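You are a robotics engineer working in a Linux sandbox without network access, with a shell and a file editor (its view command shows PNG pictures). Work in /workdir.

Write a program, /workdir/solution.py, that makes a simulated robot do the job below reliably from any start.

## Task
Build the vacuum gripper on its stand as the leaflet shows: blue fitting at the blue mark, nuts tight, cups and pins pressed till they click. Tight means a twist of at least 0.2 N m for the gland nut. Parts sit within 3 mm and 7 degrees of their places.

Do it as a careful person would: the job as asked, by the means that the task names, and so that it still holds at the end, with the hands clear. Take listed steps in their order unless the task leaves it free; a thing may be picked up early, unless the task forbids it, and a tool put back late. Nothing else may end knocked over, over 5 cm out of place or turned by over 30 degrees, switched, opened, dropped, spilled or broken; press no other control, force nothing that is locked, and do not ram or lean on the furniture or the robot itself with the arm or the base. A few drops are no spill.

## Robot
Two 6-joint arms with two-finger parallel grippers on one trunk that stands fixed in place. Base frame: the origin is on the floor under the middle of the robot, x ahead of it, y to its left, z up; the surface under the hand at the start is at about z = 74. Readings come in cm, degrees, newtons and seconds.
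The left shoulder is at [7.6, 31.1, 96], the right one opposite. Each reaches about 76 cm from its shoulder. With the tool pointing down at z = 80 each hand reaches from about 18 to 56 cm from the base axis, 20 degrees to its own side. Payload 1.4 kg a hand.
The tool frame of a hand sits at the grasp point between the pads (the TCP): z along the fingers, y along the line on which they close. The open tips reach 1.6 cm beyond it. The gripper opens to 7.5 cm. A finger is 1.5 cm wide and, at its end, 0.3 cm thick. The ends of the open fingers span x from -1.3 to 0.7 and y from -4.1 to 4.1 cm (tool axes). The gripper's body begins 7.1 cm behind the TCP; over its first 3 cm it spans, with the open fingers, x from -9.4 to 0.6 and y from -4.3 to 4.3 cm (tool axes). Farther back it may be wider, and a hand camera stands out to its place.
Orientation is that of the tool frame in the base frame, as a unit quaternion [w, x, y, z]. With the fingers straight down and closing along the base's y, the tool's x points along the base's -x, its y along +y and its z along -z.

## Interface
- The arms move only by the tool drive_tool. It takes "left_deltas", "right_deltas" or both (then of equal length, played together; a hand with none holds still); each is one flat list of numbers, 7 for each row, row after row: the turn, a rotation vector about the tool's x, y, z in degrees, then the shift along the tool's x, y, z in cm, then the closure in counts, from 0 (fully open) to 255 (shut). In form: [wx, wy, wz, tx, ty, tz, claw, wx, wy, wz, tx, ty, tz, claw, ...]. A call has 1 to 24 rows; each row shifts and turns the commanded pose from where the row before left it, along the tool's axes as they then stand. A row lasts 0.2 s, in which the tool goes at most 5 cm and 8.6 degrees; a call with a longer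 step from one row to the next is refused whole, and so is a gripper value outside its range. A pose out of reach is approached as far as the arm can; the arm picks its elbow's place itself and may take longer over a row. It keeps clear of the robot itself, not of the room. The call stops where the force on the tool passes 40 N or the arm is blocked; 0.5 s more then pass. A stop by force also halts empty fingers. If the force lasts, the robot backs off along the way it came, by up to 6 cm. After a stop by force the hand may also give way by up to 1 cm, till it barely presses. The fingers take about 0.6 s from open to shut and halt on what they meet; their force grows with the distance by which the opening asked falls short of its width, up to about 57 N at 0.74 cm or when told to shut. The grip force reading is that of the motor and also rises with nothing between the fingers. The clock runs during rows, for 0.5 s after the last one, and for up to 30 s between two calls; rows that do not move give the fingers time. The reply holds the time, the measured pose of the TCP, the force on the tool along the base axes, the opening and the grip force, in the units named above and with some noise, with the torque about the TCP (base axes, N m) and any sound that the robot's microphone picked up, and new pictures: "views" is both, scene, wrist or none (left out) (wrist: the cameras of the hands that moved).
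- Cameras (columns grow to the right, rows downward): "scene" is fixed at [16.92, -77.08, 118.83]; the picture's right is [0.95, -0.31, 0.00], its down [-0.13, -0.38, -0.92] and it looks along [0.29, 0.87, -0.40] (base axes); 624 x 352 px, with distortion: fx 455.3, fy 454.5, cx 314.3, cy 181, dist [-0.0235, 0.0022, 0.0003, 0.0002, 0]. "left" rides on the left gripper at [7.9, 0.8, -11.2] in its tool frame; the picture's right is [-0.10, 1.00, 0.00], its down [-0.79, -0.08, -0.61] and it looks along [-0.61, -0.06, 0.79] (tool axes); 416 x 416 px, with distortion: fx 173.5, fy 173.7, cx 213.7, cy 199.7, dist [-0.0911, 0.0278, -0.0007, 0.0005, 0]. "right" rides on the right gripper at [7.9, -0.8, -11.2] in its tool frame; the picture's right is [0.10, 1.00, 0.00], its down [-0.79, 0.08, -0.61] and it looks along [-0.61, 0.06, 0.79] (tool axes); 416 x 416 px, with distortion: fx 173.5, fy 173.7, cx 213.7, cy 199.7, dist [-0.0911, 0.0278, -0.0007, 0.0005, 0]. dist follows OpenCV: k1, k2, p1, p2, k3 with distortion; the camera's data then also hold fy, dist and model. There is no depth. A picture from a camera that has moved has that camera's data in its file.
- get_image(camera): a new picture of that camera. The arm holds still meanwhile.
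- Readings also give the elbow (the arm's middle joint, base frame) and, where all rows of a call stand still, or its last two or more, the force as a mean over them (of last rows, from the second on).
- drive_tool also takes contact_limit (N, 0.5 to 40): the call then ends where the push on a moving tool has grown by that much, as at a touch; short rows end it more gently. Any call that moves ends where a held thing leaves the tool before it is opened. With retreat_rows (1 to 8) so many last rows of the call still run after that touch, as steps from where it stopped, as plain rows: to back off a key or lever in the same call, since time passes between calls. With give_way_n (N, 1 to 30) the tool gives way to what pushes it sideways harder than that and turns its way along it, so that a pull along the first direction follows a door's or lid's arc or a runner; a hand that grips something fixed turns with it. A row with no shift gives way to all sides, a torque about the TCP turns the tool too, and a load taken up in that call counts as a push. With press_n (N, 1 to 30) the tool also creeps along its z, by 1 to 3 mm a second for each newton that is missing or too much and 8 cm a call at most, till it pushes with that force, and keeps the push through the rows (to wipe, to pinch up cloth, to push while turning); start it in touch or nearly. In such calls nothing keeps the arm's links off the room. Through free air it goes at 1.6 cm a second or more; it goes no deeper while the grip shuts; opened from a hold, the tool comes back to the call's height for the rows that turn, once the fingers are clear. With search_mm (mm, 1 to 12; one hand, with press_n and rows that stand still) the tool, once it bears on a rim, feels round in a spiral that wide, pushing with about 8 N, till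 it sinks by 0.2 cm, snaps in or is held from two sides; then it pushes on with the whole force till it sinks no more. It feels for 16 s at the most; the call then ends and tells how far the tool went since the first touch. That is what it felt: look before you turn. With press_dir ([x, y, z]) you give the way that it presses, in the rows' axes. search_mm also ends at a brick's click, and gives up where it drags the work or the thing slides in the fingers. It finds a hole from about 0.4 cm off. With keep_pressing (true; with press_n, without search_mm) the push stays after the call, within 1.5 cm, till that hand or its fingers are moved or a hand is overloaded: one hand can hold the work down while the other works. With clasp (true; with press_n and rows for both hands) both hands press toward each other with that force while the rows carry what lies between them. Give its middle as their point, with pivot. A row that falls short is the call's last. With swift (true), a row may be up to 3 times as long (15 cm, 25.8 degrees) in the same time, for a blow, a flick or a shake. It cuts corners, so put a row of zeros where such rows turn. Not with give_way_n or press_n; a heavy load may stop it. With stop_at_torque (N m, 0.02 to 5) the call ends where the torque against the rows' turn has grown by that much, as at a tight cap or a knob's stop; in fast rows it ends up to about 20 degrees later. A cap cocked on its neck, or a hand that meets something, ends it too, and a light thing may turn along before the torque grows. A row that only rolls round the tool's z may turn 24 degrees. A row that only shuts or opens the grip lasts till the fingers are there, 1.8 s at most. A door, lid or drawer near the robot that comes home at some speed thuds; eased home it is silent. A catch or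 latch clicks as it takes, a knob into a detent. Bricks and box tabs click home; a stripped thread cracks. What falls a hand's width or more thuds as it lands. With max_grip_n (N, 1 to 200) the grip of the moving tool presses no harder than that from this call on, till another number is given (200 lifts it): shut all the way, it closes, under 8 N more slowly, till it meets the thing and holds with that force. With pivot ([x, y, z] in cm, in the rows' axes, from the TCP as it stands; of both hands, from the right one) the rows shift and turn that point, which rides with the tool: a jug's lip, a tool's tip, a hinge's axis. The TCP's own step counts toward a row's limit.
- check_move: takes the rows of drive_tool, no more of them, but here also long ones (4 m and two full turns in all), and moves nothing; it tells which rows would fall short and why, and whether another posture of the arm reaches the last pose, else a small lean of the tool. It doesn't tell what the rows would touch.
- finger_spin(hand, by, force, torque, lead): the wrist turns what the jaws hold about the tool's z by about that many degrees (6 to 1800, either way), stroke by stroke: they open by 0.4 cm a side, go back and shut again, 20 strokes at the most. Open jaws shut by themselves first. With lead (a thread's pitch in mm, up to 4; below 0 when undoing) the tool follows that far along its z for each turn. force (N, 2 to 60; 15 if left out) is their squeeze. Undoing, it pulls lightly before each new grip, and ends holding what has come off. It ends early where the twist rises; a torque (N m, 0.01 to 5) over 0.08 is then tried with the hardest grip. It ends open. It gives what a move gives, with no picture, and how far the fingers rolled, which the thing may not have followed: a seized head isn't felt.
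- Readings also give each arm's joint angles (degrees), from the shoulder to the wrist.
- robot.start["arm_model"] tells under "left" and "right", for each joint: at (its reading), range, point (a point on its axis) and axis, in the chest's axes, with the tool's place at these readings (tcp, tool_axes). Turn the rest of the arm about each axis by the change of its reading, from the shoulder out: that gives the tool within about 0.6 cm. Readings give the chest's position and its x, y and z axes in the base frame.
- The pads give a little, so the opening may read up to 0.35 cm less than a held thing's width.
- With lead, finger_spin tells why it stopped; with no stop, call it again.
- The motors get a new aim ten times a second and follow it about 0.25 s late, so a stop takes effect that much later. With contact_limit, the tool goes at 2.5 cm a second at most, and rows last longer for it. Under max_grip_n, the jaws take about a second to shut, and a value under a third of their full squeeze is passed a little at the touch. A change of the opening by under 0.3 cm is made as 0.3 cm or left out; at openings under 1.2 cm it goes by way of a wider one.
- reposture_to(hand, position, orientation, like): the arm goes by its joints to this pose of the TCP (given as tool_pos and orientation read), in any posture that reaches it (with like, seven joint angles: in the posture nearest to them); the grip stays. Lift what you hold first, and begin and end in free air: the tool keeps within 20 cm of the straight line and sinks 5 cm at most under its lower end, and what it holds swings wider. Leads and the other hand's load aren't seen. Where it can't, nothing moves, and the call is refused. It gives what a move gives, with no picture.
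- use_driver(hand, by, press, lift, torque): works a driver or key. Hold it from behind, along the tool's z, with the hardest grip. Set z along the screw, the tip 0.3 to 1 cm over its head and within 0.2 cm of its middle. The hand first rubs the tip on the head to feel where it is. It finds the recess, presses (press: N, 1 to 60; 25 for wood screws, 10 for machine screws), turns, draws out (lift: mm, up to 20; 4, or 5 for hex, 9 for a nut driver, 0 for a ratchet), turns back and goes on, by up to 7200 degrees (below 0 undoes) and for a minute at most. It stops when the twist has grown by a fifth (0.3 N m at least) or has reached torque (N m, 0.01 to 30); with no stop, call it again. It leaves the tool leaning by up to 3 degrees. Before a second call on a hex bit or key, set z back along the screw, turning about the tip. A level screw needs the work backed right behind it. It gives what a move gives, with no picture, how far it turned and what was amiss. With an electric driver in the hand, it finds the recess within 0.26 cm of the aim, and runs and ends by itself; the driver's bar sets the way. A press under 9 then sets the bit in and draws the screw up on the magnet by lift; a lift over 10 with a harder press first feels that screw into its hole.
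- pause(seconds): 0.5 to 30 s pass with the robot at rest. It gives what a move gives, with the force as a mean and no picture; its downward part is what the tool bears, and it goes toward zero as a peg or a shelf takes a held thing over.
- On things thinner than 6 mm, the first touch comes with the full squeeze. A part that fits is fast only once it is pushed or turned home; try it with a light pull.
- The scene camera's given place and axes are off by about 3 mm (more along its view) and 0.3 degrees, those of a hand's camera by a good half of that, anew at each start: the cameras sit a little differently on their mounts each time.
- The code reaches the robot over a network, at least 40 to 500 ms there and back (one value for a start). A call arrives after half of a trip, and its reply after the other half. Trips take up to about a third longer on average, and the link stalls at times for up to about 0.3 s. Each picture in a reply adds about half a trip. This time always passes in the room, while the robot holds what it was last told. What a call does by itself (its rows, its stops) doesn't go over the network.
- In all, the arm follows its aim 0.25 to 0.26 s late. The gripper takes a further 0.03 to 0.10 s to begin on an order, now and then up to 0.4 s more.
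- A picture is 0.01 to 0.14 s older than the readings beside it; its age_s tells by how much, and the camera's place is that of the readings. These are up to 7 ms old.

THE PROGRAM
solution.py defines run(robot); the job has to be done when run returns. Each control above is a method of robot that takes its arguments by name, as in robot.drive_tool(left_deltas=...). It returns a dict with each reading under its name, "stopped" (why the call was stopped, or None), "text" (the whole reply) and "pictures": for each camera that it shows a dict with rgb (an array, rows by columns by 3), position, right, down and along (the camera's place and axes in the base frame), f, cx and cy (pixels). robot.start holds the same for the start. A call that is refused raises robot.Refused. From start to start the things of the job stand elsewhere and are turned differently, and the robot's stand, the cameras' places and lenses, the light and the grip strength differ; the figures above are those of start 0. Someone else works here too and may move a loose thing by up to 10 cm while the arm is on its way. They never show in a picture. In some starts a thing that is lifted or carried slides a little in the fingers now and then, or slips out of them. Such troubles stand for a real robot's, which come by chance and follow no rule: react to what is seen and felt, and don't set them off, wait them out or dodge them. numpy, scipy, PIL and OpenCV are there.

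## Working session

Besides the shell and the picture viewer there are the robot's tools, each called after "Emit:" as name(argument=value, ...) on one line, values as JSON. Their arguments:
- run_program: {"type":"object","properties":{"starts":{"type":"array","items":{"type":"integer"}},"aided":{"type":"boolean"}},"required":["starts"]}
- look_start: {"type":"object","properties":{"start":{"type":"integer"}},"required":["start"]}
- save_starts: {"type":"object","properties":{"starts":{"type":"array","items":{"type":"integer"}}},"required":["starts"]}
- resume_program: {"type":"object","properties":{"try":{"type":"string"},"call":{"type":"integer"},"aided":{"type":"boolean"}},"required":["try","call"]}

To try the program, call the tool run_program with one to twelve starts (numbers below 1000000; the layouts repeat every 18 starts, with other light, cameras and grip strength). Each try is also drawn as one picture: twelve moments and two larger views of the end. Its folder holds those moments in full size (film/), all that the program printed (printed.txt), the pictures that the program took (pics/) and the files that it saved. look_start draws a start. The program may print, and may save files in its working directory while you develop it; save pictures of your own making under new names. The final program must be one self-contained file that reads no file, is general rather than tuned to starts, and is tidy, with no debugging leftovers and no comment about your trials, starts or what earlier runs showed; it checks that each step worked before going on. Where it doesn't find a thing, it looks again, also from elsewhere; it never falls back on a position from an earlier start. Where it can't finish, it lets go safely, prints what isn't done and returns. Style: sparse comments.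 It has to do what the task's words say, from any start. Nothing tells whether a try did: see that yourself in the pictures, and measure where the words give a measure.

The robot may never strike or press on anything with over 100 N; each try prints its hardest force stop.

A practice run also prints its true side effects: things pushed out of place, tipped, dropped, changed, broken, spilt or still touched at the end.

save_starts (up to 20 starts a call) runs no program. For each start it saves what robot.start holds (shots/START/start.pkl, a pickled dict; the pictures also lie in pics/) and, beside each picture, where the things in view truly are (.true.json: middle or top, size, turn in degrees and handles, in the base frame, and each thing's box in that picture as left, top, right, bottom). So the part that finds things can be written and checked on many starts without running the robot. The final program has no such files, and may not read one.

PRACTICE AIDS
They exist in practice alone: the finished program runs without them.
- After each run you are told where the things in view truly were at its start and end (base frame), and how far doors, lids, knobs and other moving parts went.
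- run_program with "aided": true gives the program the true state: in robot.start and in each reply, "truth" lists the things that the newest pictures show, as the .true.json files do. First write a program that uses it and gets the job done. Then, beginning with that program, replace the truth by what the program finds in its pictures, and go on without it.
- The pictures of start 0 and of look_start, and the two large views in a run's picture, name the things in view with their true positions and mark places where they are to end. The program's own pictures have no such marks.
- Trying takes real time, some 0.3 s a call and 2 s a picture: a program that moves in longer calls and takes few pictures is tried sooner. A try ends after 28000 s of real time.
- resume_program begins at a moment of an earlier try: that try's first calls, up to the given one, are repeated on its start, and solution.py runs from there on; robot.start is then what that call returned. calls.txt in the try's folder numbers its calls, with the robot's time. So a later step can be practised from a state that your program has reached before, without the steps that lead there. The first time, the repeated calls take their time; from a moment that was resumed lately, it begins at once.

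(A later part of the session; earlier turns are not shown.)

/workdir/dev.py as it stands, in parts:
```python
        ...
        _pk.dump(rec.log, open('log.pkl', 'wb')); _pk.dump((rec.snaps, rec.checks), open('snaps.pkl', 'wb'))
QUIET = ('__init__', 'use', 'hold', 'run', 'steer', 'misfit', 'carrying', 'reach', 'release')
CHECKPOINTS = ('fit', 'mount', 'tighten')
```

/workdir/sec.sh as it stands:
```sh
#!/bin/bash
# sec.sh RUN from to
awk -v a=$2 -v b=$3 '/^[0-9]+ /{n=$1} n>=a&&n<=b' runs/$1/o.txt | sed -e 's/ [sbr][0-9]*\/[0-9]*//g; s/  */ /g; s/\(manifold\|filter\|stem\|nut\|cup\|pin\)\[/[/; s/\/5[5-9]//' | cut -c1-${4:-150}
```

```bash
cd /workdir && sed -i "s/'reach', 'release')/'reach', 'release', 'confirm')/" dev.py; ./sec.sh 011_start0 129 186 190 | grep -v ' 2r \[4\| look'; echo; ./sec.sh 011_start0 215 276 190 | grep 'stop_at\|heard'
```

```text
129 r 3r [46.49 -1.11 81.83] F[-0 -0 2] T-0.06 w4.02/0 ~[-.2 .4 -.0]y-95 t0
131 r 2r max_gri=15 [46.47 -1.01 81.19] F[-2 -2 1] T-0.02 w2.56/16 ~[-.2 .4 .1]y-95 t0
132 r 22r stop_at=0.2 [3.07 -.07 2.73][.6 .8] F[9 6 1] T0.11 w2.56/16 ~[-.2 .5 .1]y116 t0
133 r 2r [3.15 .01 2.73][.8 1.0] F[10 7 1] T-0.06 w2.56/16 ~[-.3 .4 .1]y115 t0
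134 r 1r [46.15 -.66 80.98] F[1 1 -0] T0.01 w3.76/0 ~[-.3 .4 .1]y115 t0
135 r 22r [46.58 -1.27 81.62] F[0 -1 2] T-0.08 w3.76/0 ~[-.3 .4 .1]y115 t0
137 r 2r max_gri=15 [46.53 -1.10 80.99] F[-3 -2 0] T-0.07 w2.58/15 ~[-.1 .5 .1]y114 t0
138 r 22r stop_at=0.2 [3.19 -.05 2.60][-.0 .3] F[-11 -7 -3] T0.11 w2.56/14 ~[-.3 .4 .3]y-35 t1
139 r 2r [3.19 .07 2.79][.4 .6] F[7 5 -3] T-0.05 w2.56/15 ~[-.3 .2 .1]y-36 t1
140 r 1r [46.11 -.54 81.02] F[-2 -1 -1] T-0.03 w3.76/0 ~[-.3 .3 -.1]y-36 t0
141 r 22r [46.44 -1.41 81.63] F[-4 -3 -1] T-0.04 w3.76/0 ~[-.3 .3 -.1]y-36 t0
143 r 2r max_gri=15 [46.55 -1.06 81.35] F[3 1 2] T-0.02 w2.55/15 ~[-.2 .4 -.0]y-37 t0
144 r 22r stop_at=0.2 [3.08 -.06 2.58][.7 1.5] F[-11 -7 0] T0.08 w2.55/14 ~[-.3 .4 .1]y174 t0
145 r 2r [3.11 -.03 2.57][.9 1.4] F[9 8 1] T-0.08 w2.55/14 ~[-.3 .4 .1]y173 t0
146 r 1r [46.15 -.55 81.23] F[1 1 0] T0.01 w3.85/0 ~[-.3 .4 .1]y173 t0
147 r 22r [46.53 -1.46 81.26] F[-8 -6 -0] T-0.08 w3.85/0 ~[-.3 .4 .1]y173 t0
149 r 2r max_gri=15 [46.55 -1.00 81.31] F[2 1 1] T-0.04 w2.55/11 ~[-.1 .5 .1]y172 t0
150 r 22r stop_at=0.2 [3.10 .04 2.54][1.6 1.9] F[3 1 4] T0.10 w2.55/10 ~[-.3 .3 .1]y23 t0
151 r 2r [3.15 .03 2.46][1.7 1.8] F[-3 -1 -0] T-0.09 w2.55/10 ~[-.4 .3 .1]y22 t0
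152 r 1r [46.15 -.59 81.23] F[-2 -1 -1] T-0.07 w3.75/0 ~[-.4 .3 .1]y22 t0
153 r 22r [46.59 -1.31 81.11] F[-7 -4 -0] T-0.08 w3.75/0 ~[-.4 .3 .1]y22 t0
155 r 2r max_gri=15 [46.48 -1.01 80.99] F[3 1 1] T-0.07 w2.55/15 ~[-.1 .5 .1]y22 t0
156 r 22r stop_at=0.2 [3.09 -.02 2.51][.9 .9] F[9 6 4] T0.10 w2.55/15 ~[-.3 .4 -.0]y-126 t0
157 r 2r [3.09 -.04 2.54][1.0 .8] F[9 8 0] T-0.11 w2.55/15 ~[-.3 .4 -.0]y-127 t0
158 r 1r [46.05 -.50 80.96] F[1 1 0] T-0.01 w3.85/0 ~[-.3 .4 -.0]y-127 t0
159 r 22r [46.68 -1.24 81.38] F[-10 -7 -0] T-0.05 w3.85/0 ~[-.3 .4 -.0]y-127 t0
161 r 2r max_gri=15 [46.46 -1.02 80.90] F[-1 -1 0] T0.05 w2.55/16 ~[-.2 .4 .0]y-127 t0
162 r 22r stop_at=0.2 [3.19 -.03 2.46][.3 -.1] F[-11 -7 -3] T0.11 w2.55/16 ~[-.3 .4 .0]y83 t0
163 r 2r [3.18 -.01 2.49][.3 -.1] F[0 -0 0] T-0.06 w2.55/16 ~[-.3 .4 .0]y83 t0
164 r 1r [46.10 -.61 80.90] F[-1 -1 -1] T-0.06 w3.85/0 ~[-.3 .4 .0]y83 t0
165 r 22r [46.60 -1.31 81.14] F[-2 -2 -0] T-0.04 w3.85/0 ~[-.3 .4 .0]y83 t0
167 r 2r max_gri=15 [46.55 -1.11 81.01] F[-3 -3 1] T-0.08 w2.56/12 ~[-.1 .4 .1]y82 t0
168 r 22r stop_at=0.2 [3.06 -.00 2.36][.8 .7] F[3 1 2] T0.11 w2.55/11 ~[-.2 .4 .0]y-67 t0
169 r 2r [3.02 .00 2.40][.7 .9] F[-7 -5 -3] T-0.08 w2.55/11 ~[-.1 .4 -.0]y-68 t0
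170 r 1r [46.08 -.47 80.96] F[-0 -0 -1] T-0.06 w3.75/0 ~[-.1 .4 -.0]y-68 t0
171 r 22r [46.52 -1.21 81.17] F[1 -0 1] T-0.04 w3.75/0 ~[-.1 .4 -.0]y-68 t0
173 r 2r max_gri=15 [46.54 -1.10 80.62] F[-1 -1 1] T-0.09 w2.56/15 ~[-.1 .4 .1]y-68 t0
174 r 22r stop_at=0.2 [2.87 -.01 2.33][-1.8 .3] F[-2 -1 -0] T-0.17 w2.56/15 stopped in row 10 (right hand): the torque grew by the amount asked; the commanded pose is now the measured on ~[-
175 r 2r [2.85 .02 2.32][-1.8 .1] F[4 3 0] T-0.21 w2.56/15 ~[-.0 .4 .1]y-126 t0
176 r 1r [46.15 -.88 80.60] F[0 -0 -0] T-0.05 w3.76/0 ~[-.0 .4 .1]y-126 t0
177 r 9r [46.70 -1.12 81.04] F[-3 -2 1] T-0.09 w3.76/0 ~[-.0 .4 .1]y-126 t0
180 r 21r stop_at=0.3 [2.89 -.12 2.22][-1.3 -1.2] F[-10 -7 -3] T-0.11 w2.50 stopped in row 4 (right hand): the torque grew by the amount asked; the commanded pose is now the measured one ~[-
181 r 2r [2.85 -.11 2.26][-1.9 -1.3] F[6 4 3] T-0.18 w2.50 ~[-.0 .5 .1]y-128 t0
182 r 21r stop_at=0.5 [2.92 -.09 2.21][-2.0 -1.3] F[-10 -7 -2] T0.00 w2.50 stopped in row 9 (right hand): the torque grew by the amount asked; the commanded pose is now the measured one ~[-.
183 r 2r [2.86 -.06 2.26][-2.0 -1.1] F[-10 -8 -2] T-0.11 w2.50 ~[-.0 .5 .1]y-135 t0
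184 r 2r [2.86 -.07 2.26][-2.0 -1.1] F[-10 -7 -1] T-0.08 w2.50 ~[-.0 .5 .1]y-135 t0
185 r 1r [46.46 -1.09 80.80] F[-2 -2 -0] T0.01 w3.81/0 ~[-.0 .5 .1]y-135 t0
186 r 6r [46.38 -1.15 85.97] F[-6 -4 -2] T-0.08 w3.81/0 ~[-.0 .5 .1]y-135 t0
>> fit nut 9.23 @186 393s
>> pick right nut 10 15 @186 394s

216 r 22r stop_at=0.2 [9.22 -.07 2.76][.1 -.2] F[8 3 1] T0.09 w2.61/14 ~[-.2 .4 .0]y116 t0
222 r 22r stop_at=0.2 [9.24 .02 2.65][1.2 .8] F[9 5 0] T0.10 w2.61/14 ~[-.2 .3 .0]y-34 t0
228 r 22r stop_at=0.2 [9.29 .02 2.51][1.0 .6] F[2 1 -1] T0.10 w2.61/14 ~[-.2 .3 .2]y176 t0
234 r 22r stop_at=0.2 [9.30 -.05 2.47][.9 .5] F[1 -0 -0] T0.10 w2.61/15 ~[-.2 .4 .1]y27 t0
240 r 22r stop_at=0.2 [9.29 .03 2.42][.8 1.1] F[8 4 -0] T0.09 w2.62/14 ~[-.2 .3 .1]y-123 t0
246 r 22r stop_at=0.2 [9.27 .02 2.34][2.4 1.8] F[8 4 0] T0.10 w2.62/10 ~[-.2 .3 .2]y88 t0
252 r 22r stop_at=0.2 [9.25 -.01 2.34][1.8 1.7] F[9 5 -1] T0.10 w2.61/15 ~[-.1 .4 .1]y-62 t0
258 r 22r stop_at=0.2 [9.32 .02 2.18][2.2 2.0] F[8 4 0] T0.25 w2.56/12 ~[-.2 .3 .2]y-107 t0
264 r 21r stop_at=0.3 [9.18 .00 2.21][-1.8 -.0] F[1 1 1] T0.01 w2.50 stopped in row 4 (right hand): the torque grew by the amount asked; the commanded pose is now the measured one ~[-.1 .5 .
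266 r 21r stop_at=0.6 [9.16 .01 2.19][-3.8 .4] F[8 5 3] T-0.01 w2.50 stopped in row 13 (right hand): the torque grew by the amount asked; the commanded pose is now the measured on ~[-.0 .4 .
268 r 21r stop_at=0.9 [8.90 .24 2.18][-3.1 2.2] F[5 5 2] T0.26 w2.52 ~[.2 .1 .2]y-125 t0
270 r 21r stop_at=1.3 [8.83 .76 2.23][-1.2 3.0] F[-11 -7 1] T0.47 w2.44 ~[.3 -.5 .2]y-127 t0
272 r 21r stop_at=2 [8.55 2.06 2.20][.8 .7] F[1 0 0] T-0.06 w0.00/43 stopped in row 12 (right hand): the held thing left the tool; the commanded pose is now the measured one ~[.6 -1.7 .2]y-1
```

```bash
cd /workdir && ./sec.sh 011_start0 281 300 190; ./sec.sh 011_start0 331 358 190
```

```text
281 r 2r [49.02 -18.20 76.94] F[-0 0 3] T-0.04 w1.36 ~[.5 -1.8 .2]y-127 t0
282 r 5r [20.30 3.37 .98][.1 -.8] F[0 1 -4] T-0.01 w1.40 ~[-.2 .3 .0]y-104 t0
 look [-.02 .04 -.03] m45/30 [20.27 3.35 .94][.1 -.8]99/19
283 r 12r [3.05 -.14 9.60][.5 -.7] F[-8 -5 -1] T0.06 w1.40 ~[-.3 .3 .0]y-94 t0
 look [-.07 .09 .02] m81/92 [2.95 -.20 9.62][.6 -.9]98/20
>> feed right cup . 1.0 0.7 @283 729s
284 r 3r [2.88 .12 8.32][.1 -.2] F[-9 -6 -1] T-0.08 w1.40 ~[-.1 .4 .1]y-94 t1
285 r 3r [3.18 -.16 7.70][-.4 .4] F[1 2 3] T-0.10 w1.40 ~[-.1 .4 .0]y-94 t1
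 look [.03 -.04 -.01] m79/98 [3.23 -.12 7.69][-.4 .3]99/20
286 r 2r [3.13 -.03 7.53][-.2 .1] F[-1 -0 3] T-0.05 w1.40 ~[-.2 .3 -.0]y-94 t1
287 r 3r [3.15 -.03 7.14][-.2 .1] F[-8 -6 3] T-0.06 w1.40 ~[-.2 .3 .1]y-94 t1
288 r 3r [2.95 .21 7.02][.3 -.5] F[2 2 9] T-0.03 w1.40 ~[-.2 .3 -.0]y-94 t0
 look [-.03 -.03 -.09] m79/104 [3.00 .17 6.93][.3 -.1]94/20
290 r 3r [3.01 .11 6.70][.3 .0] F[-7 -5 3] T-0.09 w1.40 ~[-.2 .4 .2]y-94 t0
>> press right cup . @290 746s
291 r 2r [2.97 .14 6.75][.5 -.3] F[2 2 10] T-0.12 w1.40 ~[-.2 .4 .1]y-94 t0
 look [.03 -.02 .01] m78/105 [3.00 .17 6.76][.5 -.3]98/20
292 r 2r [2.97 .14 6.34][.5 -.3] F[0 -0 10] T-0.03 w1.40 {'heard': 'snap'} ~[-.2 .4 .1]y-93 t0
 look [.01 -.02 -.02] m78/108 [3.00 .15 6.33][.5 -.4]98/18
293 r 2r [2.93 .18 6.35][.7 -.7] F[2 1 17] T-0.06 w1.40 ~[-.2 .3 -.0]y-93 t0
 look [-.01 -.06 -.04] m78/108 [2.99 .16 6.31][.7 -.7]97/18
294 r 2r [2.99 .10 6.22][.9 -1.0] F[-1 -0 24] T-0.05 w1.40 ~[-.2 .4 .1]y-93 t0
 look [.05 -.01 .08] m78/107 [3.00 .16 6.30][1.0 -1.0]86/18
295 r 2r [3.11 -.06 5.90][.9 -.8] F[-1 -1 28] T-0.03 w1.40 ~[-.3 .6 .4]y-93 t0
 look [.20 .09 .38] m78/107 [3.01 .15 6.29][1.2 -1.3]97/19
296 r 2r [3.02 .09 6.10][1.5 -1.6] F[-1 -0 35] T-0.05 w1.40 ~[-.3 .4 .2]y-93 t1
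 look [.07 .03 .18] m78/108 [2.99 .17 6.29][1.5 -1.7]98/18
 look [-.00 .00 .00] m79/107 [2.99 .16 6.30][1.5 -1.6]92/18
298 r 5r [2.95 .16 6.24][1.4 -1.4] F[-3 -3 3] T-0.02 w1.40 ~[-.2 .4 .1]y-93 t0
299 r 1r [46.01 -.87 85.04] F[-0 -0 0] T-0.01 w2.59/0 ~[-.2 .4 .2]y-93 t0
300 r 6r [46.27 -.67 89.51] F[0 0 -4] T-0.05 w2.59/0 ~[-.2 .4 .2]y-93 t0
 look [.02 -.04 -.07] m83/93 [2.98 .16 6.29][1.5 -2.5]97/44
>> fit cup 9.23 @300 782s
>> pick right cup 10 15 @300 783s
331 l 2r [49.06 30.87 79.05] F[-6 -0 2] T-0.01 w1.05 ~[-.2 .3 .1]y-93 t0
332 l 5r [-28.52 3.23 .97][.1 -.6] F[0 0 -4] T-0.03 w1.05 ~[-.2 .3 -.1]y-102 t0
 look [-.03 -.03 -.02] [-28.47 3.33 .94][-.1 -2.7]90/33
333 l 16r [6.42 -.17 4.30][-.3 -2.7] F[-5 6 1] T-0.10 w1.05 ~[-.2 .3 .0]y-103 t0
 look [-.07 -.02 .02] m76/107 [6.43 -.22 4.32][-.4 -3.0]94/29
>> feed left pin . 1.2 0.8 @333 896s
334 l 3r [6.03 .04 3.17][.3 -.2] F[-9 7 -1] T0.05 w1.05 ~[-.1 .3 .0]y-103 t3
335 l 3r [6.06 -.14 2.53][.2 .1] F[0 0 3] T0.07 w1.05 ~[-.2 .4 -.0]y-103 t3
 look [.02 .01 .03] m77/106 [6.05 -.11 2.55][.1 -.2]91/32
336 l 2r [6.12 -.07 2.24][-.0 -.2] F[0 1 1] T0.02 w1.05 ~[-.1 .3 -.0]y-103 t3
337 l 3r [6.16 .11 1.86][-.1 -.3] F[-0 0 4] T0.05 w1.05 ~[-.2 .4 -.0]y-103 t3
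338 l 3r [6.23 .10 1.54][-.2 -.5] F[0 -0 6] T-0.04 w1.05 ~[-.2 .4 -.0]y-103 t3
>> press left pin . @338 908s
339 l 2r [6.22 .13 1.36][-.3 -.5] F[-4 4 9] T0.05 w1.05 ~[-.2 .3 -.1]y-103 t3
 look [-.02 .05 .01] m72/104 [6.17 .11 1.37][-.2 -.4]92/22
340 l 2r [6.23 .19 1.20][-.4 -.6] F[-7 6 12] T0.07 w1.05 ~[-.2 .3 .0]y-103 t3
 look [-.07 .04 -.00] m72/100 [6.17 .11 1.20][-.3 -.5]92/22
341 l 2r [6.18 .11 .85][-.2 -.6] F[-5 4 14] T0.05 w1.05 {'heard': 'snap'} ~[-.2 .4 -.0]y-103 t3
 look [-.00 .00 -.02] m71/102 [6.17 .10 .83][-.2 -.5]92/26
342 l 2r [6.24 .19 .83][-.3 -.8] F[-6 5 20] T0.07 w1.05 ~[-.2 .3 -.0]y-104 t3
 look [-.07 .06 -.01] m71/103 [6.18 .11 .82][-.3 -.6]93/26
343 l 2r [6.12 .09 .63][-.3 -.7] F[-2 0 27] T0.07 w1.05 ~[-.1 .4 .2]y-104 t3
 look [.02 -.06 .18] m71/102 [6.18 .12 .81][-.3 -.9]91/24
344 l 2r [6.09 .05 .27][-.3 -1.1] F[-2 -0 32] T0.09 w1.05 ~[-.1 .5 .5]y-104 t2
 look [.07 -.08 .51] m69/104 [6.18 .14 .79][-.4 -1.4]89/18
345 l 2r [6.25 .28 1.06][-.5 -1.9] F[0 -1 15] T0.02 w1.05 stopped in row 2 (left hand): the force on the tool passed its limit at 42 N (the readings are from after the {'stops so far': '1, t
 look [-.13 .05 -.25] m76/103 [6.18 .12 .81][-.3 -1.5]91/23
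346 l 2r [6.12 .04 .76][-.2 -1.4] F[6 -7 7] T0.04 w1.05 {'stops so far': '1, the hardest at 42 N'} ~[-.2 .4 .1]y-105 t2
 look [.08 -.05 .05] m76/103 [6.18 .13 .81][-.4 -1.6]91/21
347 l 2r [6.15 .13 .89][-.4 -1.6] F[8 -8 -4] T0.00 w1.05 {'stops so far': '1, the hardest at 42 N'} ~[-.2 .3 -.1]y-105 t2
 look [-.02 -.03 -.07] m75/102 [6.18 .11 .82][-.4 -1.6]93/27
348 l 2r [6.21 .19 1.17][-.5 -1.8] F[-2 2 -7] T0.02 w1.05 {'stops so far': '1, the hardest at 42 N'} ~[-.2 .3 -.1]y-105 t2
 look [-.05 -.02 -.13] m63/102 [6.23 .14 1.04][-.4 -1.7]91/23
349 l 2r [6.20 .18 1.30][-.4 -1.7] F[2 -2 -8] T0.06 w1.05 {'stops so far': '1, the hardest at 42 N'} ~[-.2 .4 .0]y-105 t2
 look [-.03 -.03 -.09] m47/105 [6.23 .16 1.20][-.4 -1.7]91/24
350 l 2r [6.22 .19 1.56][-.5 -1.8] F[3 -2 -7] T0.01 w1.05 {'stops so far': '1, the hardest at 42 N'} ~[-.2 .4 -.0]y-104 t2
 look [.01 -.02 -.11] m33/108 [6.24 .20 1.45][-.5 -1.8]88/24
351 l 2r [6.25 .20 1.68][-.5 -1.8] F[3 -3 -8] T0.00 w1.05 {'stops so far': '1, the hardest at 42 N'} ~[-.4 .4 .0]y-104 t2
 look [-.00 -.00 -.09] m29/103 [6.25 .19 1.59][-.5 -1.7]79/26
352 l 2r [6.25 .22 1.76][-.6 -1.8] F[0 -1 -9] T-0.01 w1.05 {'stops so far': '1, the hardest at 42 N'} ~[-.3 .3 .1]y-105 t2
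 look [-.04 -.03 -.07] m26/104 [6.29 .17 1.69][-.7 -1.7]78/24
353 l 2r [6.44 .23 1.93][-1.1 -1.7] F[-1 1 -8] T0.01 w1.05 {'stops so far': '1, the hardest at 42 N'} ~[-.2 .3 -.0]y-105 t2
 look [-.06 .03 -.01] m12/103 [6.42 .16 1.91][-1.1 -1.5]59/28
354 l 2r [6.45 .09 2.30][-1.4 -1.4] F[11 -11 -6] T-0.03 w1.05 {'stops so far': '1, the hardest at 42 N'} ~[-.1 .3 .0]y-105 t2
 look [-.05 -.03 -.01] m9/111 [6.48 .04 2.28][-1.4 -1.3]43/31
 look [-.01 -.01 .00] m8/110 [6.49 .03 2.28][-1.4 -1.3]45/31
356 l 2r [6.87 .45 3.34][-2.5 -2.4] F[1 -1 -9] T-0.04 w1.05 {'stops so far': '1, the hardest at 42 N'} ~[-.2 .3 -.1]y-104 t3
357 l 1r [46.62 -4.59 85.00] F[0 -0 -4] T0.01 w1.65/0 {'stops so far': '1, the hardest at 42 N'} ~[-.1 -.2 -1.7]y-106 t4
358 l 6r [46.81 -4.75 90.07] F[-2 2 -3] T0.07 w1.65/0 {'stops so far': '1, the hardest at 42 N'} ~[-.1 -.2 -1.7]y-106 t4
 look [.02 -.04 .03] m28/92 [6.88 .45 3.35][-2.5 -2.4]5/39
>> fit pin -6.155 @358 1033s
>> pick left pin 0 15 @358 1034s
```

```bash
cd /workdir; ls; wc -l src/*; cat build.py; cat src/h_job.py
```

```text
armerr.pkl
armerr.py
armfit.py
ba.py
ba0.pkl
ba1.pkl
ba2.py
build.py
cmdlog.py
colstat.py
dev.py
devlog.py
dv.py
dv2.py
exp_arm.py
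exp_c.py
exp_id.py
exp_survey.py
fing.py
geo.py
kin.py
lay.py
lib0.py
mont.py
o1.txt
o2.txt
old
ov.py
pics
runs
sec.sh
shapes0.py
shots
show.py
solution.py
src
start0
t2.py
t3.py
t4.py
t5.py
t6.py
t_est.py
t_plan.py
v
vis.py
  126 src/a_kin.py
  230 src/b_vis.py
   60 src/c_shapes.py
  239 src/d_est.py
  173 src/e_find.py
  135 src/f_arm.py
  139 src/g_plan.py
  221 src/h_job.py
 1323 total
import sys,glob,re,pickle,zlib,base64
parts=[re.sub(r'^from [a-z]_\w+ import \*\n+','',open(f).read()).rstrip() for f in sorted(glob.glob('/workdir/src/[a-z]_*.py'))]
s='\n\n\n'.join(parts)+'\n'
if 'final' not in sys.argv:
    c=''
    if len(sys.argv)>2: c=base64.b64encode(zlib.compress(pickle.dumps(pickle.load(open(f'/workdir/runs/{sys.argv[1]}/snaps.pkl','rb'))[1][int(sys.argv[2])]))).decode()
    s+=open('/workdir/dev.py').read()+'CHECK = %r\n'%c
open('/workdir/solution.py','w').write(s);compile(s,'solution.py','exec');print(s.count('\n'),'lines')
from g_plan import *

LOOKOUTS = [(33, 28, -10, 15), (33, 8, -25, 15), (43, 12, -10, 15), (22, 12, -10, 0), (22, 30, 0, 0), (43, 32, 0, 15),
            (48, 14, 10, 25), (50, 30, -20, 25)]
SEATS = {'filter': (2.5, 0.5, 0.2), 'stem': (1.9, 1.1, 0.3), 'nut': (2.8, 4.4, 0.3), 'cup': (6.2, 1.0, 0.7), 'pin': (0.82, 1.2, 0.8)}


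class Job:
    def __init__(self, robot):
        self.bench = Bench(robot.start)
        self.arms = [Arm(robot, self.bench, side) for side in self.bench.tools]
        self.bar, self.fitted, self.out = self.bench.manifold, {}, set(self.arms)

    def use(self, arm):
        for other in self.arms:
            if other in self.out - {arm}:
                other.travel((np.array([26, 42 * other.sign, 98]), aim(10 * other.sign, 10)))
        self.out = {arm}
        return arm

    def scout(self, arm, x, y, heading, tilt):
        self.use(arm).travel((np.array([x, y * arm.sign, 100]), aim(heading * arm.sign, tilt)), look=True)
        for body in self.bench.large:
            if body in self.bench.missing:
                self.bench.acquire(arm.view, body)

    def survey(self):
        for arm in self.arms:
            for lookout in LOOKOUTS[:3]:
                self.scout(arm, *lookout)
        for arm, lookout in product(self.arms[::-1], LOOKOUTS[3:]):
            if self.bench.missing:
                self.scout(arm, *lookout)
        if self.bench.missing:
            raise Unfinished('cannot find the ' + ', '.join(b.kind for b in self.bench.missing))

    def hold(self, arm, body):
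        """Books the body as held: it lies flat against the pads, midway between them."""
        self.bench.attach(body, arm.tool)
        p, R = body.local
        axis = R[:, 2]
        grasped = p + axis * ((PAD - p) @ axis)
        if body is self.bar:
            grasped = PAD - R[:, 1] * ((PAD - p) @ R[:, 1])
            turn = rot(np.degrees(np.cross(R[:, 1], [0, np.sign(R[1, 1]), 0])))
        else:
            turn = rot(np.degrees(np.cross(axis, unit(axis * [1, 0, 1]))))
        self.bench.place(body, arm.tool, (grasped * [1, 0, 1] + turn @ (p - grasped), turn @ R), [0] * 6)
        self.bench.loosen(body, [0.05, 0.02, 0.05, 0.7, 2.5, 0.7], compose(arm.tool.pose, (PAD, np.eye(3))))

    def misfit(self, body, pose):
        """The shift and the turn that bring a body to a pose; a round part may keep its spin."""
        if body in self.bench.parts:
            return pose[0] - body.p, np.degrees(np.cross(body.R[:, 2], pose[1][:, 2]))
        return pose[0] - body.p, rotvec(pose[1] @ body.R.T)

    def carrying(self, arm, body, pose):
        R = rot(self.misfit(body, pose)[1])
        return pose[0] + R @ (arm.tool.p - body.p), R @ arm.tool.R

    def steer(self, arm, body, pose, sink=None, gain=0.8, force=(0, 0, 0), **options):
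        shift, turn = self.misfit(body, pose)
        shift = np.r_[shift[:2] * gain, min(shift[2], 0) if sink is None else -sink]
        n = int(np.linalg.norm(shift) / 0.5 + np.linalg.norm(np.multiply(force, [0.8, 0.8, 0.2]))) + 2
        leeway = (0.6, 2, 0.2) if body is self.bar else (2, 2, 2)
        return arm.creep(body.p, shift * np.arange(1, n + 1)[:, None] / n, turn, leeway, force, **options)

    def feed(self, arm, body, seat, rim, depth):
        """Lowers a held body past a rim until it is within the depth over its seat, sliding it inward where it is held up."""
        height = lambda: (body.p - seat()[0])[2]
        arm.move(self.carrying(arm, body, raised(seat(), rim + 1.1)), 0.5)
        self.steer(arm, body, raised(seat(), rim + 0.55), look=True)
        self.steer(arm, body, raised(seat(), rim + 0.2))
        arm.tool.bound, stuck, side, last = True, 0, 1.0, None
        for _ in range(40):
            if arm.push > 6:
                arm.look()
            if height() < depth:
                return True
            if arm.push <= 6:
                self.steer(arm, body, seat(), sink=min(height() + 0.15, 0.5), gain=0.7 if height() > rim - 0.2 else 0.3)
                continue
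            stuck += 1
            if stuck > 8:
                break
            side += 0.8 * (last is not None and np.linalg.norm(body.p - last) < 0.06)
            last = body.p
            toward = unit((seat()[0] - body.p) * [1, 1, 0])
            self.steer(arm, body, seat(), sink=0, force=toward * side + UP * (arm.push - 9))
        return False

    def reach(self, arm, body, pose, opening):
        """Brings the open hand round a body, to a pose that is asked anew after each picture."""
        self.use(arm).claw = 255 * (1 - opening / 7.5)
        arm.travel(raised(pose(), 4), look=True)
        self.confirm(arm, body)
        arm.move(raised(pose(), 1.0), 0.8, look=True)
        self.confirm(arm, body)
        self.steer(arm, arm.tool, raised(pose(), 0.35))
        self.steer(arm, arm.tool, pose())

    def confirm(self, arm, body):
        share, amount = arm.view.fits[body]
        if share < 0.35 and amount > 2:
            self.bench.lose(body)
            arm.lift(8, look=True)
            raise Setback(f'a {body.kind} is gone')

    def mount(self):
        bar, bench = self.bar, self.bench
        arm, grasp, lean, _, last_lean = plan_manifold(bench, self.arms, raised(bench.stand.pose, BED))
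        self.reach(arm, bar, lambda: bar_grasp(bar.pose, *grasp, lean), 5.0)
        arm.grip(0)
        self.hold(arm, bar)
        arm.lift(4, look=True)
        bed = lambda: compose(bench.stand.pose, (UP * BED, rot([last_lean, 0, 0])))
        arm.travel(self.carrying(arm, bar, raised(bed(), 3)), look=True)
        if not self.feed(arm, bar, bed, 0.73, 0.12):
            raise Unfinished('the manifold does not go into the stand')
        arm.relax()
        bench.attach(bar, bench.stand)
        bench.place(bar, bench.stand, raised(LEVEL, BED), [0.06, 0.06, 0.02, 0.3, 0.1, 0.4])
        arm.grip(5.0)
        arm.lift(4, look=True)
        self.fitted['manifold', 0] = bar

    def pick(self, arm, part, heading, tilt):
        self.reach(arm, part, lambda: pinch(part.kind, part.p, heading, tilt), GRIPS[part.kind][2] + 0.6)
        arm.grip(0)
        self.bench.loosen(part.parent, [0.03, 0.03, 0, 0, 0, 0.2])
        self.hold(arm, part)
        arm.lift(3, 0.7, look=True)

    def release(self, arm, part, opening):
        arm.relax()
        self.bench.attach(part, self.bar)
        self.bench.loosen(part, [0.05, 0.05, 0.1, 2, 2, 0])
        self.bench.loosen(self.bar, [0.03, 0.03, 0, 0.2, 0, 0.2])
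        arm.grip(opening)

    def press(self, arm, part, seat):
        for _ in range(16):
            if 'click' in arm.heard:
                return True
            if arm.push > 32:
                break
            self.steer(arm, part, seat(), sink=0.1, gain=0.5, force=-UP * 3, look=True)
        return False

    def tighten(self, nut, x):
        bench = self.bench
        arm, tilt, first, last = plan_strokes(bench, self.arms, nut)
        foot = lambda: self.bar.at([x, 0, (nut.p - self.bar.p)[2]])
        arc = lambda a, b, step: np.linspace(a, b, int(abs(b - a) / step) + 2)[1:]
        self.reach(arm, nut, lambda: pinch('nut', foot(), first, tilt), 4.0)

        def turn(angle, step, sink, **options):
            p, R, c = *arm.tool.pose, foot()
            arm.tool.bound = True
            return arm.follow([(c + rz(a) @ (p - c) - UP * sink, rz(a) @ R) for a in arc(0, -angle, step)], **options)

        for i in range(24):
            arm.grip(0, 15)
            self.hold(arm, nut)
            tight = turn(first - last, 7, 0.15, stop_at_torque=0.2, look=i < 2) or arm.twist > 0.2
            self.release(arm, nut, 3.8)
            now = np.degrees(np.arctan2(-arm.tool.R[0, 1], arm.tool.R[1, 1]))
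            arm.follow([pinch('nut', foot(), h, tilt) for h in arc(now, first, 7)], look=True)
            self.steer(arm, arm.tool, pinch('nut', foot(), first, tilt))
            if tight:
                break
        arm.grip(0)
        self.hold(arm, nut)
        for limit in (0.3, 0.5) if x < 9 else (0.3, 0.6, 0.9, 1.3, 2):
            turn(30, 1.5, 0, stop_at_torque=limit, look=True)
            arm.relax()
        self.release(arm, nut, 3.8)
        arm.lift(5.5, 1.0, look=True)
        self.fitted['tight', x] = nut

    def fit(self, kind, x):
        bar, bench = self.bar, self.bench
        part = next(p for p in bench.parts if p.kind == kind and p.parent is not bar)
        if part in bench.missing:
            bench.recover(next(iter(self.out)).view, part)
        level, rim, depth = SEATS[kind]
        seat = lambda: compose(bar.pose, (np.array([x, 0, level]), np.eye(3)))
        arm, tilt, first, second = plan_part(bench, self.arms, part, seat()[0])
        self.pick(arm, part, first, tilt)
        arm.travel(pinch(kind, seat()[0] + UP * (rim + 2.2), second, tilt), look=True)
        arm.heard = ''
        if not self.feed(arm, part, seat, rim, depth):
            raise Unfinished(f'a {kind} does not go in')
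        if kind in ('cup', 'pin'):
            self.press(arm, part, seat)
        arm.look()
        self.release(arm, part, GRIPS[kind][2])
        if kind == 'filter':
            bench.place(part, bar, (np.array([x, 0, .7]), np.eye(3)), [0] * 6)
        arm.lift(5, 1.0, look=True)
        self.fitted[kind, x] = part

    def run(self):
        if not self.fitted:
            self.survey()
            self.mount()
        for kind in ('filter', 'stem', 'nut', 'cup', 'pin'):
            for x in PIN_HOLES[::-1] if kind == 'pin' else PORTS[2:]:
                for _ in range(4):
                    if (kind, x) not in self.fitted:
                        try:
                            self.fit(kind, x)
                        except Setback:
                            pass
                if kind == 'nut' and ('tight', x) not in self.fitted:
                    self.tighten(self.fitted[kind, x], x)
        self.use(None)


def run(robot):
    Job(robot).run()
```

```bash
cd /workdir; cat src/f_arm.py src/g_plan.py
```

```text
from e_find import *


class Unfinished(Exception):
    """The job cannot go on."""


class Setback(Exception):
    """A step has failed and may be tried again."""


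def raised(pose, height):
    return pose[0] + UP * height, pose[1]


def between(a, b, stride, swing):
    """Poses on the straight way from a to b, in steps no longer than the stride and the swing."""
    way, turn = b[0] - a[0], rotvec(a[1].T @ b[1])
    n = int(max(np.linalg.norm(way) / stride, np.linalg.norm(turn) / swing)) + 1
    return [(a[0] + way * s, a[1] @ rot(turn * s)) for s in np.arange(1, n + 1) / n]


class Arm:
    """Moves one hand. Poses are true ones, as the bench estimates them; each joint is led by its friction's play."""
    PLAY = np.array([0.04, 0.22, 0.14, 0.45, 0.4, 0.6])
    SERVO_GIVE = np.array([0.15, 0.15, 0.2, 0.45, 1.5, 1.5])  # degrees per N m
    WHOLE_GIVE = np.array([0.2, 0.2, 0.25, 0.9, 2.0, 2.0])

    def __init__(self, robot, bench, side):
        self.robot, self.bench, self.side = robot, bench, side
        self.tool, self.kin = bench.tools[side], bench.tools[side].kin
        self.sign = 1 if side == 'left' else -1
        self.claw, self.reply, self.view, self.heard = 0.0, robot.start, None, ''
        self.sense, self.strain = np.zeros(6), np.zeros(6)

    @property
    def push(self):
        return self.reply[self.side + '_ft_force'][2]

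    @property
    def twist(self):
        return self.reply[self.side + '_wrist_torque'][2]

    def command(self, q):
        return compose(self.kin.forward(q + self.strain + self.PLAY * self.sense), self.tool.slip)

    def send(self, path, hold=0, look=False, **options):
        path = path[:1] + [pose for a, b in zip(path, path[1:]) for pose in between(a, b, 4.9, 8.5)]
        rows = [np.r_[rotvec(a[1].T @ b[1]), a[1].T @ (b[0] - a[0]), self.claw] for a, b in zip(path, path[1:])]
        rows += [np.r_[np.zeros(6), self.claw]] * hold
        for i in range(0, len(rows), 24):
            if look and i + 24 >= len(rows):
                options['views'] = 'wrist'
            self.reply = self.robot.drive_tool(**{self.side + '_deltas': np.ravel(rows[i:i + 24]).tolist()}, **options)
            self.heard += self.reply.get('heard') or ''
            self.bench.read(self.reply)
            if self.reply['stopped']:
                break
        if look:
            self.look(self.reply.get('pictures'))
        return self.reply['stopped']

    def rates(self, point):
        """How a point that rides with the hand shifts and turns for a degree of each joint."""
        J = self.tool.jacobian[:, :6]
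        return np.vstack([J[:3] + np.radians(np.cross(J[3:].T, point)).T, J[3:]])

    def torques(self, force):
        return np.degrees(self.rates(self.tool.at([0, 0, 1.5]))[:3]).T @ force / 100

    def drive(self, joints, keep=1.0, **options):
        """Goes through these joint readings; in contact it keeps its downward push and sheds any other strain."""
        joints = [self.tool.q] + joints
        path = [self.command(joints[0])]
        strains = np.linspace(self.strain, self.SERVO_GIVE * self.torques(-UP * self.tool.load * keep), min(len(joints), 4))[1:]
        for i, (a, b) in enumerate(zip(joints, joints[1:])):
            self.sense, self.strain = np.clip(self.sense * keep + (b - a) / 0.05, -1, 1), strains[min(i, 2)]
            path.append(self.command(b))
        stopped = self.send(path, **options)
        if self.tool.bound and not stopped:
            self.strain = self.strain + joints[-1] - self.tool.q
        return stopped

    def relax(self):
        """Takes the command back to where the hand is, so that it no longer pushes."""
        back = (self.WHOLE_GIVE - self.SERVO_GIVE) * self.torques(UP * self.tool.load)
        self.tool.bound = False
        self.drive(list(np.linspace(self.tool.q, self.tool.q + back, 3 + int(self.tool.load / 8))[1:]), keep=0)

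    def look(self, pictures=None):
        pictures = pictures or self.robot.get_image(camera=self.side)['pictures']
        self.view = View(pictures[self.side], self.bench.cameras[self.side])
        self.bench.digest(self.view)

    def follow(self, poses, **options):
        joints = [q for q in map(self.tool.joints_for, poses) if self.kin.margin(q) > 0]
        if not joints:
            raise Unfinished('a place is out of reach')
        return self.drive(joints, **options)

    def move(self, pose, stride=1.0, **options):
        return self.follow(between(self.tool.pose, pose, stride, 6), **options)

    def lift(self, height, stride=1.5, **options):
        return self.move(raised(self.tool.pose, height), stride, **options)

    def travel(self, pose, ceiling=86.0, bend=None, **options):
        """Rises, swings across by the joints and comes down on the pose."""
        columns = []
        for end in (self.tool.pose, pose):
            column = [end] + between(end, raised(end, max(ceiling - end[0][2], 0)), 1.6, 6)
            columns.append([q for q in map(self.tool.joints_for, column) if self.kin.margin(q) > 1])
        rise, fall = columns[0] or [self.tool.q], columns[1][::-1]
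        if not fall:
            raise Unfinished('a place is out of reach')
        floor = min(self.kin.forward(q)[0][2] for q in (rise[-1], fall[0]))
        for n in range(1, 99):
            path = [self.kin.forward(q) for q in np.linspace(rise[-1], fall[0], n + 1)]
            if all(len(between(a, b, 3.5, 7)) == 1 for a, b in zip(path, path[1:])):
                break
        path = [(np.r_[p[:2], max(p[2], floor)], R) for p, R in path[1:-1]]
        across = [self.kin.inverse(*(bend(*pose) if bend else pose)) for pose in path]
        return self.drive(rise[1:] + [q for q in across if self.kin.margin(q) > 0] + fall, hold=1, **options)

    def grip(self, width, force=200, **options):
        self.claw = float(np.clip(255 * (1 - width / 7.5), 0, 255))
        self.send([], hold=1 + (width == 0), max_grip_n=force, **options)

    def creep(self, point, shifts, turn=(0, 0, 0), leeway=(2, 2, 2), force=(0, 0, 0), **options):
        """Small moves of a point that rides with the hand, sideways by the least motion of the joints, with a growing force."""
        J, weight = self.rates(point), 1 / np.r_[0.03, 0.03, 0.03, leeway] ** 2
        gain = np.linalg.solve(J.T * weight @ J + 4 * np.eye(6), J.T * weight)
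        gain[:, 2] = np.linalg.solve(J.T @ J + 1e-4 * np.eye(6), J[2])
        leans = np.linspace(0, self.WHOLE_GIVE * self.torques(force), len(shifts) + 1)[1:]
        return self.drive([self.tool.q + gain @ np.r_[shift, turn] + lean for shift, lean in zip(shifts, leans)], **options)
from f_arm import *

PAD = np.array([-0.1, 0.0, 1.25])
GRIPS = {'filter': (0.5, 0.91, 2.0), 'stem': (2.0, 0.84, 2.2), 'nut': (0.35, 2.6, 3.5), 'cup': (0.45, 1.5, 2.6), 'pin': (2.8, 1.15, 1.7)}


@cache
def surface(solid):
    if isinstance(solid, Cone):
        s, a = np.meshgrid(np.linspace(0, 1, int(solid.length / 0.4) + 2), np.radians(np.arange(0, 360, 30)))
        r = solid.r0 + (solid.r1 - solid.r0) * s
        return solid.foot + np.stack([r * np.cos(a), r * np.sin(a), s * solid.length], -1).reshape(-1, 3)
    low, high = solid.points.min(0), solid.points.max(0)
    axes = [np.linspace(a, b, int((b - a) / 0.7) + 2) for a, b in zip(low[:2], high[:2])]
    return np.stack(np.meshgrid(*axes, high[2]), -1).reshape(-1, 3)


@cache
def hand_hulls(width):
    bulk = [box(-10, 1.4, -4.8, 4.8, -20, -5.6, 'hand'), box(-10, -4, -width / 2 - 2, width / 2 + 2, -6, -3.6, 'hand'),
            box(0, 10.9, -2.6, 2.6, -14.5, -9.8, 'hand')]
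    return finger_solids(1, width)[:3] + finger_solids(-1, width)[:3] + bulk


def pinch(kind, foot, heading, tilt):
    """The tool pose that holds an upright part whose foot is at this point."""
    R = aim(heading, tilt)
    lowest = min((R @ (np.array([x, 0, 1.6]) - PAD))[2] for x in (0.6, -0.7))
    return foot + UP * (GRIPS[kind][0] - lowest) - R @ PAD, R


class Site:
    """The surroundings of one place of work, for judging hand poses there."""

    def __init__(self, bench, centre, without=()):
        points = np.vstack([b.at(surface(s)) for b in bench.bodies() if b.kind != 'hand' and b not in without for s in b.solids])
        self.points = points[np.linalg.norm(points[:, :2] - centre[:2], axis=1) < 20]
        self.back = max(bench.stand.p[0] + 9, centre[0] + 4.5)

    def clearance(self, pose, width):
        hulls = hand_hulls(width)
        x, y, z = (np.vstack([h.points for h in hulls]) @ pose[1].T + pose[0]).T
        local = (self.points[self.points[:, 2] > z.min() - 0.15] - pose[0]) @ pose[1]
        gaps = [(local @ h.planes[:, :3].T + h.planes[:, 3]).max(1).min(initial=9) for h in hulls]
        leaflet = (self.back + 0.42 * (z - TABLE) - x).min()
        trunk = np.maximum(x - 17.8, z - 86).min()
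        return min(*gaps, leaflet, trunk, 5 * (z.min() - TABLE))

    def cost(self, arm, pose, width, rise):
        """How awkward the pose is for this arm, with room to rise from it; infinite where it won't do."""
        cost = 0.0
        for height in (rise, 0):
            q = arm.tool.joints_for(raised(pose, height))
            if arm.kin.margin(q) < 2:
                return np.inf
            cost += 4 / arm.kin.margin(q) + (25 / (q[2] - arm.kin.zero[2])) ** 2 + (q[5] / 130) ** 2
        gap = self.clearance(pose, width)
        return cost + 8 * max(0.6 - gap, 0) ** 2 + 50 * max(0.1 - gap, 0) if gap > -0.3 else np.inf


def best_heading(site, arm, kind, foot, tilt, rise):
    return min((site.cost(arm, pinch(kind, foot, h, tilt), GRIPS[kind][2], rise) + (h / 90) ** 2, h) for h in range(-130, 131, 10))


def plan_part(bench, arms, part, seat):
    """The arm, tilt and two headings with which a part is best taken and set in."""
    sites = [(Site(bench, p, [part]), p) for p in (part.p, seat)]
    options = []
    for arm in arms:
        for tilt in range(0, 51, 5):
            (take, first), (put, second) = (best_heading(site, arm, part.kind, p, tilt, 6) for site, p in sites)
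            options.append((take + put + ((tilt - 12) / 14) ** 2, arm, tilt, first, second))
    cost, *plan = min(options, key=lambda o: o[0])
    if cost == np.inf:
        raise Unfinished(f'a {part.kind} is out of reach')
    return plan


def plan_strokes(bench, arms, nut):
    """The arm, tilt and the two headings between which a nut is best turned."""
    site, options = Site(bench, nut.p, [nut]), []
    for arm, tilt in product(arms, range(0, 41, 5)):
        headings = np.arange(-130, 131, 10)
        costs = np.array([site.cost(arm, pinch('nut', nut.p, h, tilt), 3.8, 5) for h in headings])
        for i, j in product(range(len(costs)), repeat=2):
            if 3 <= j - i <= 15:
                options.append((costs[i:j + 1].max() + 60 / (j - i) + (tilt / 10) ** 2, arm, tilt, headings[j], headings[i]))
    cost, *plan = min(options, key=lambda o: o[0])
    if cost == np.inf:
        raise Unfinished('a nut cannot be turned')
    return plan


def bar_grasp(pose, along, heading, tilt, lean=0):
    R = rot([lean, 0, 0]) @ aim(heading, tilt)
    return compose(pose, (np.array([along, 0, 0.75 + abs(tilt) / 100 + abs(lean) / 30]) - R @ PAD, R))


def plan_manifold(bench, arms, goal):
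    """The next carry of the manifold: to the goal, or to a free place from which another grasp gets it there."""
    bar = bench.manifold
    grasps = list(product(arms, (0, -2, 2, -4, 4), (0, 180), (-25, -15, 0, 12, 25, 35)))

    def judge(pose, grasps, leans):
        site, costs = Site(bench, pose[0], [bar]), {}
        site.back = max(site.back, pose[0][0] + 6)
        for arm, *grasp in grasps:
            options = []
            for lean in leans:
                if not options or min(options)[0] > abs(lean) / 2 + 2:
                    options.append((site.cost(arm, bar_grasp(pose, *grasp, lean), 4.4, 4) + abs(lean) / 2, lean))
            if min(options)[0] < np.inf:
                costs[(arm, *grasp)] = min(options)[0] + (grasp[0] / 4) ** 2 + ((grasp[2] - 8) / 25) ** 2, min(options)[1]
        return costs

    def cheapest(costs):
        ranked = sorted(costs, key=costs.get)
        return [g for arm, heading in product(arms, (0, 180)) for g in [g for g in ranked if g[::2] == (arm, heading)][:3]]

    take, put = judge(bar.pose, grasps, (0, -5, 5, -10, 10, -15, 15)), judge(goal, grasps, (0, -3, 3, -6, 6, -9, 9))
    options = [(take[g][0] + put[g][0], g, goal, put[g][1]) for g in take if g in put]
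    if min([o[0] for o in options], default=99) > 13:
        others = np.vstack([b.at(surface(s)) for b in bench.large[:3] for s in b.solids])
        places = []
        for x, y, yaw in product(range(26, 50, 3), range(-24, 31, 4), range(0, 360, 15)):
            pose = np.array([x, y, TABLE]), rz(yaw)
            extent = 11.2 * abs(pose[1][0, 0]) + 2
            gap = (np.abs((others - pose[0]) @ pose[1] + [0, 0.8, 0])[:, :2] - [11.2, 2.4]).max(1).min()
            if gap > 1.2 and 20.5 + extent < x < bench.stand.p[0] + 6 - extent:
                places.append((abs(x - 34) / 10 + abs(y) / 20 + 1 / gap, yaw, pose))
        for yaw in range(0, 360, 15):
            for cost, _, pose in sorted((p for p in places if p[1] == yaw), key=lambda p: p[0])[:8:2]:
                down = judge(pose, cheapest(take), (0,))
                onward = [c[0] + put[g][0] for g, c in judge(pose, cheapest(put) if down else [], (0,)).items()]
                options += [(take[g][0] + c[0] + min(onward) + cost + 2, g, pose, 0) for g, c in down.items() if onward]
    if not options:
        raise Unfinished('the manifold is out of reach')
    _, grasp, pose, lean = min(options, key=lambda o: o[0])
    return grasp[0], grasp[1:], take[grasp][1], pose, lean
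```

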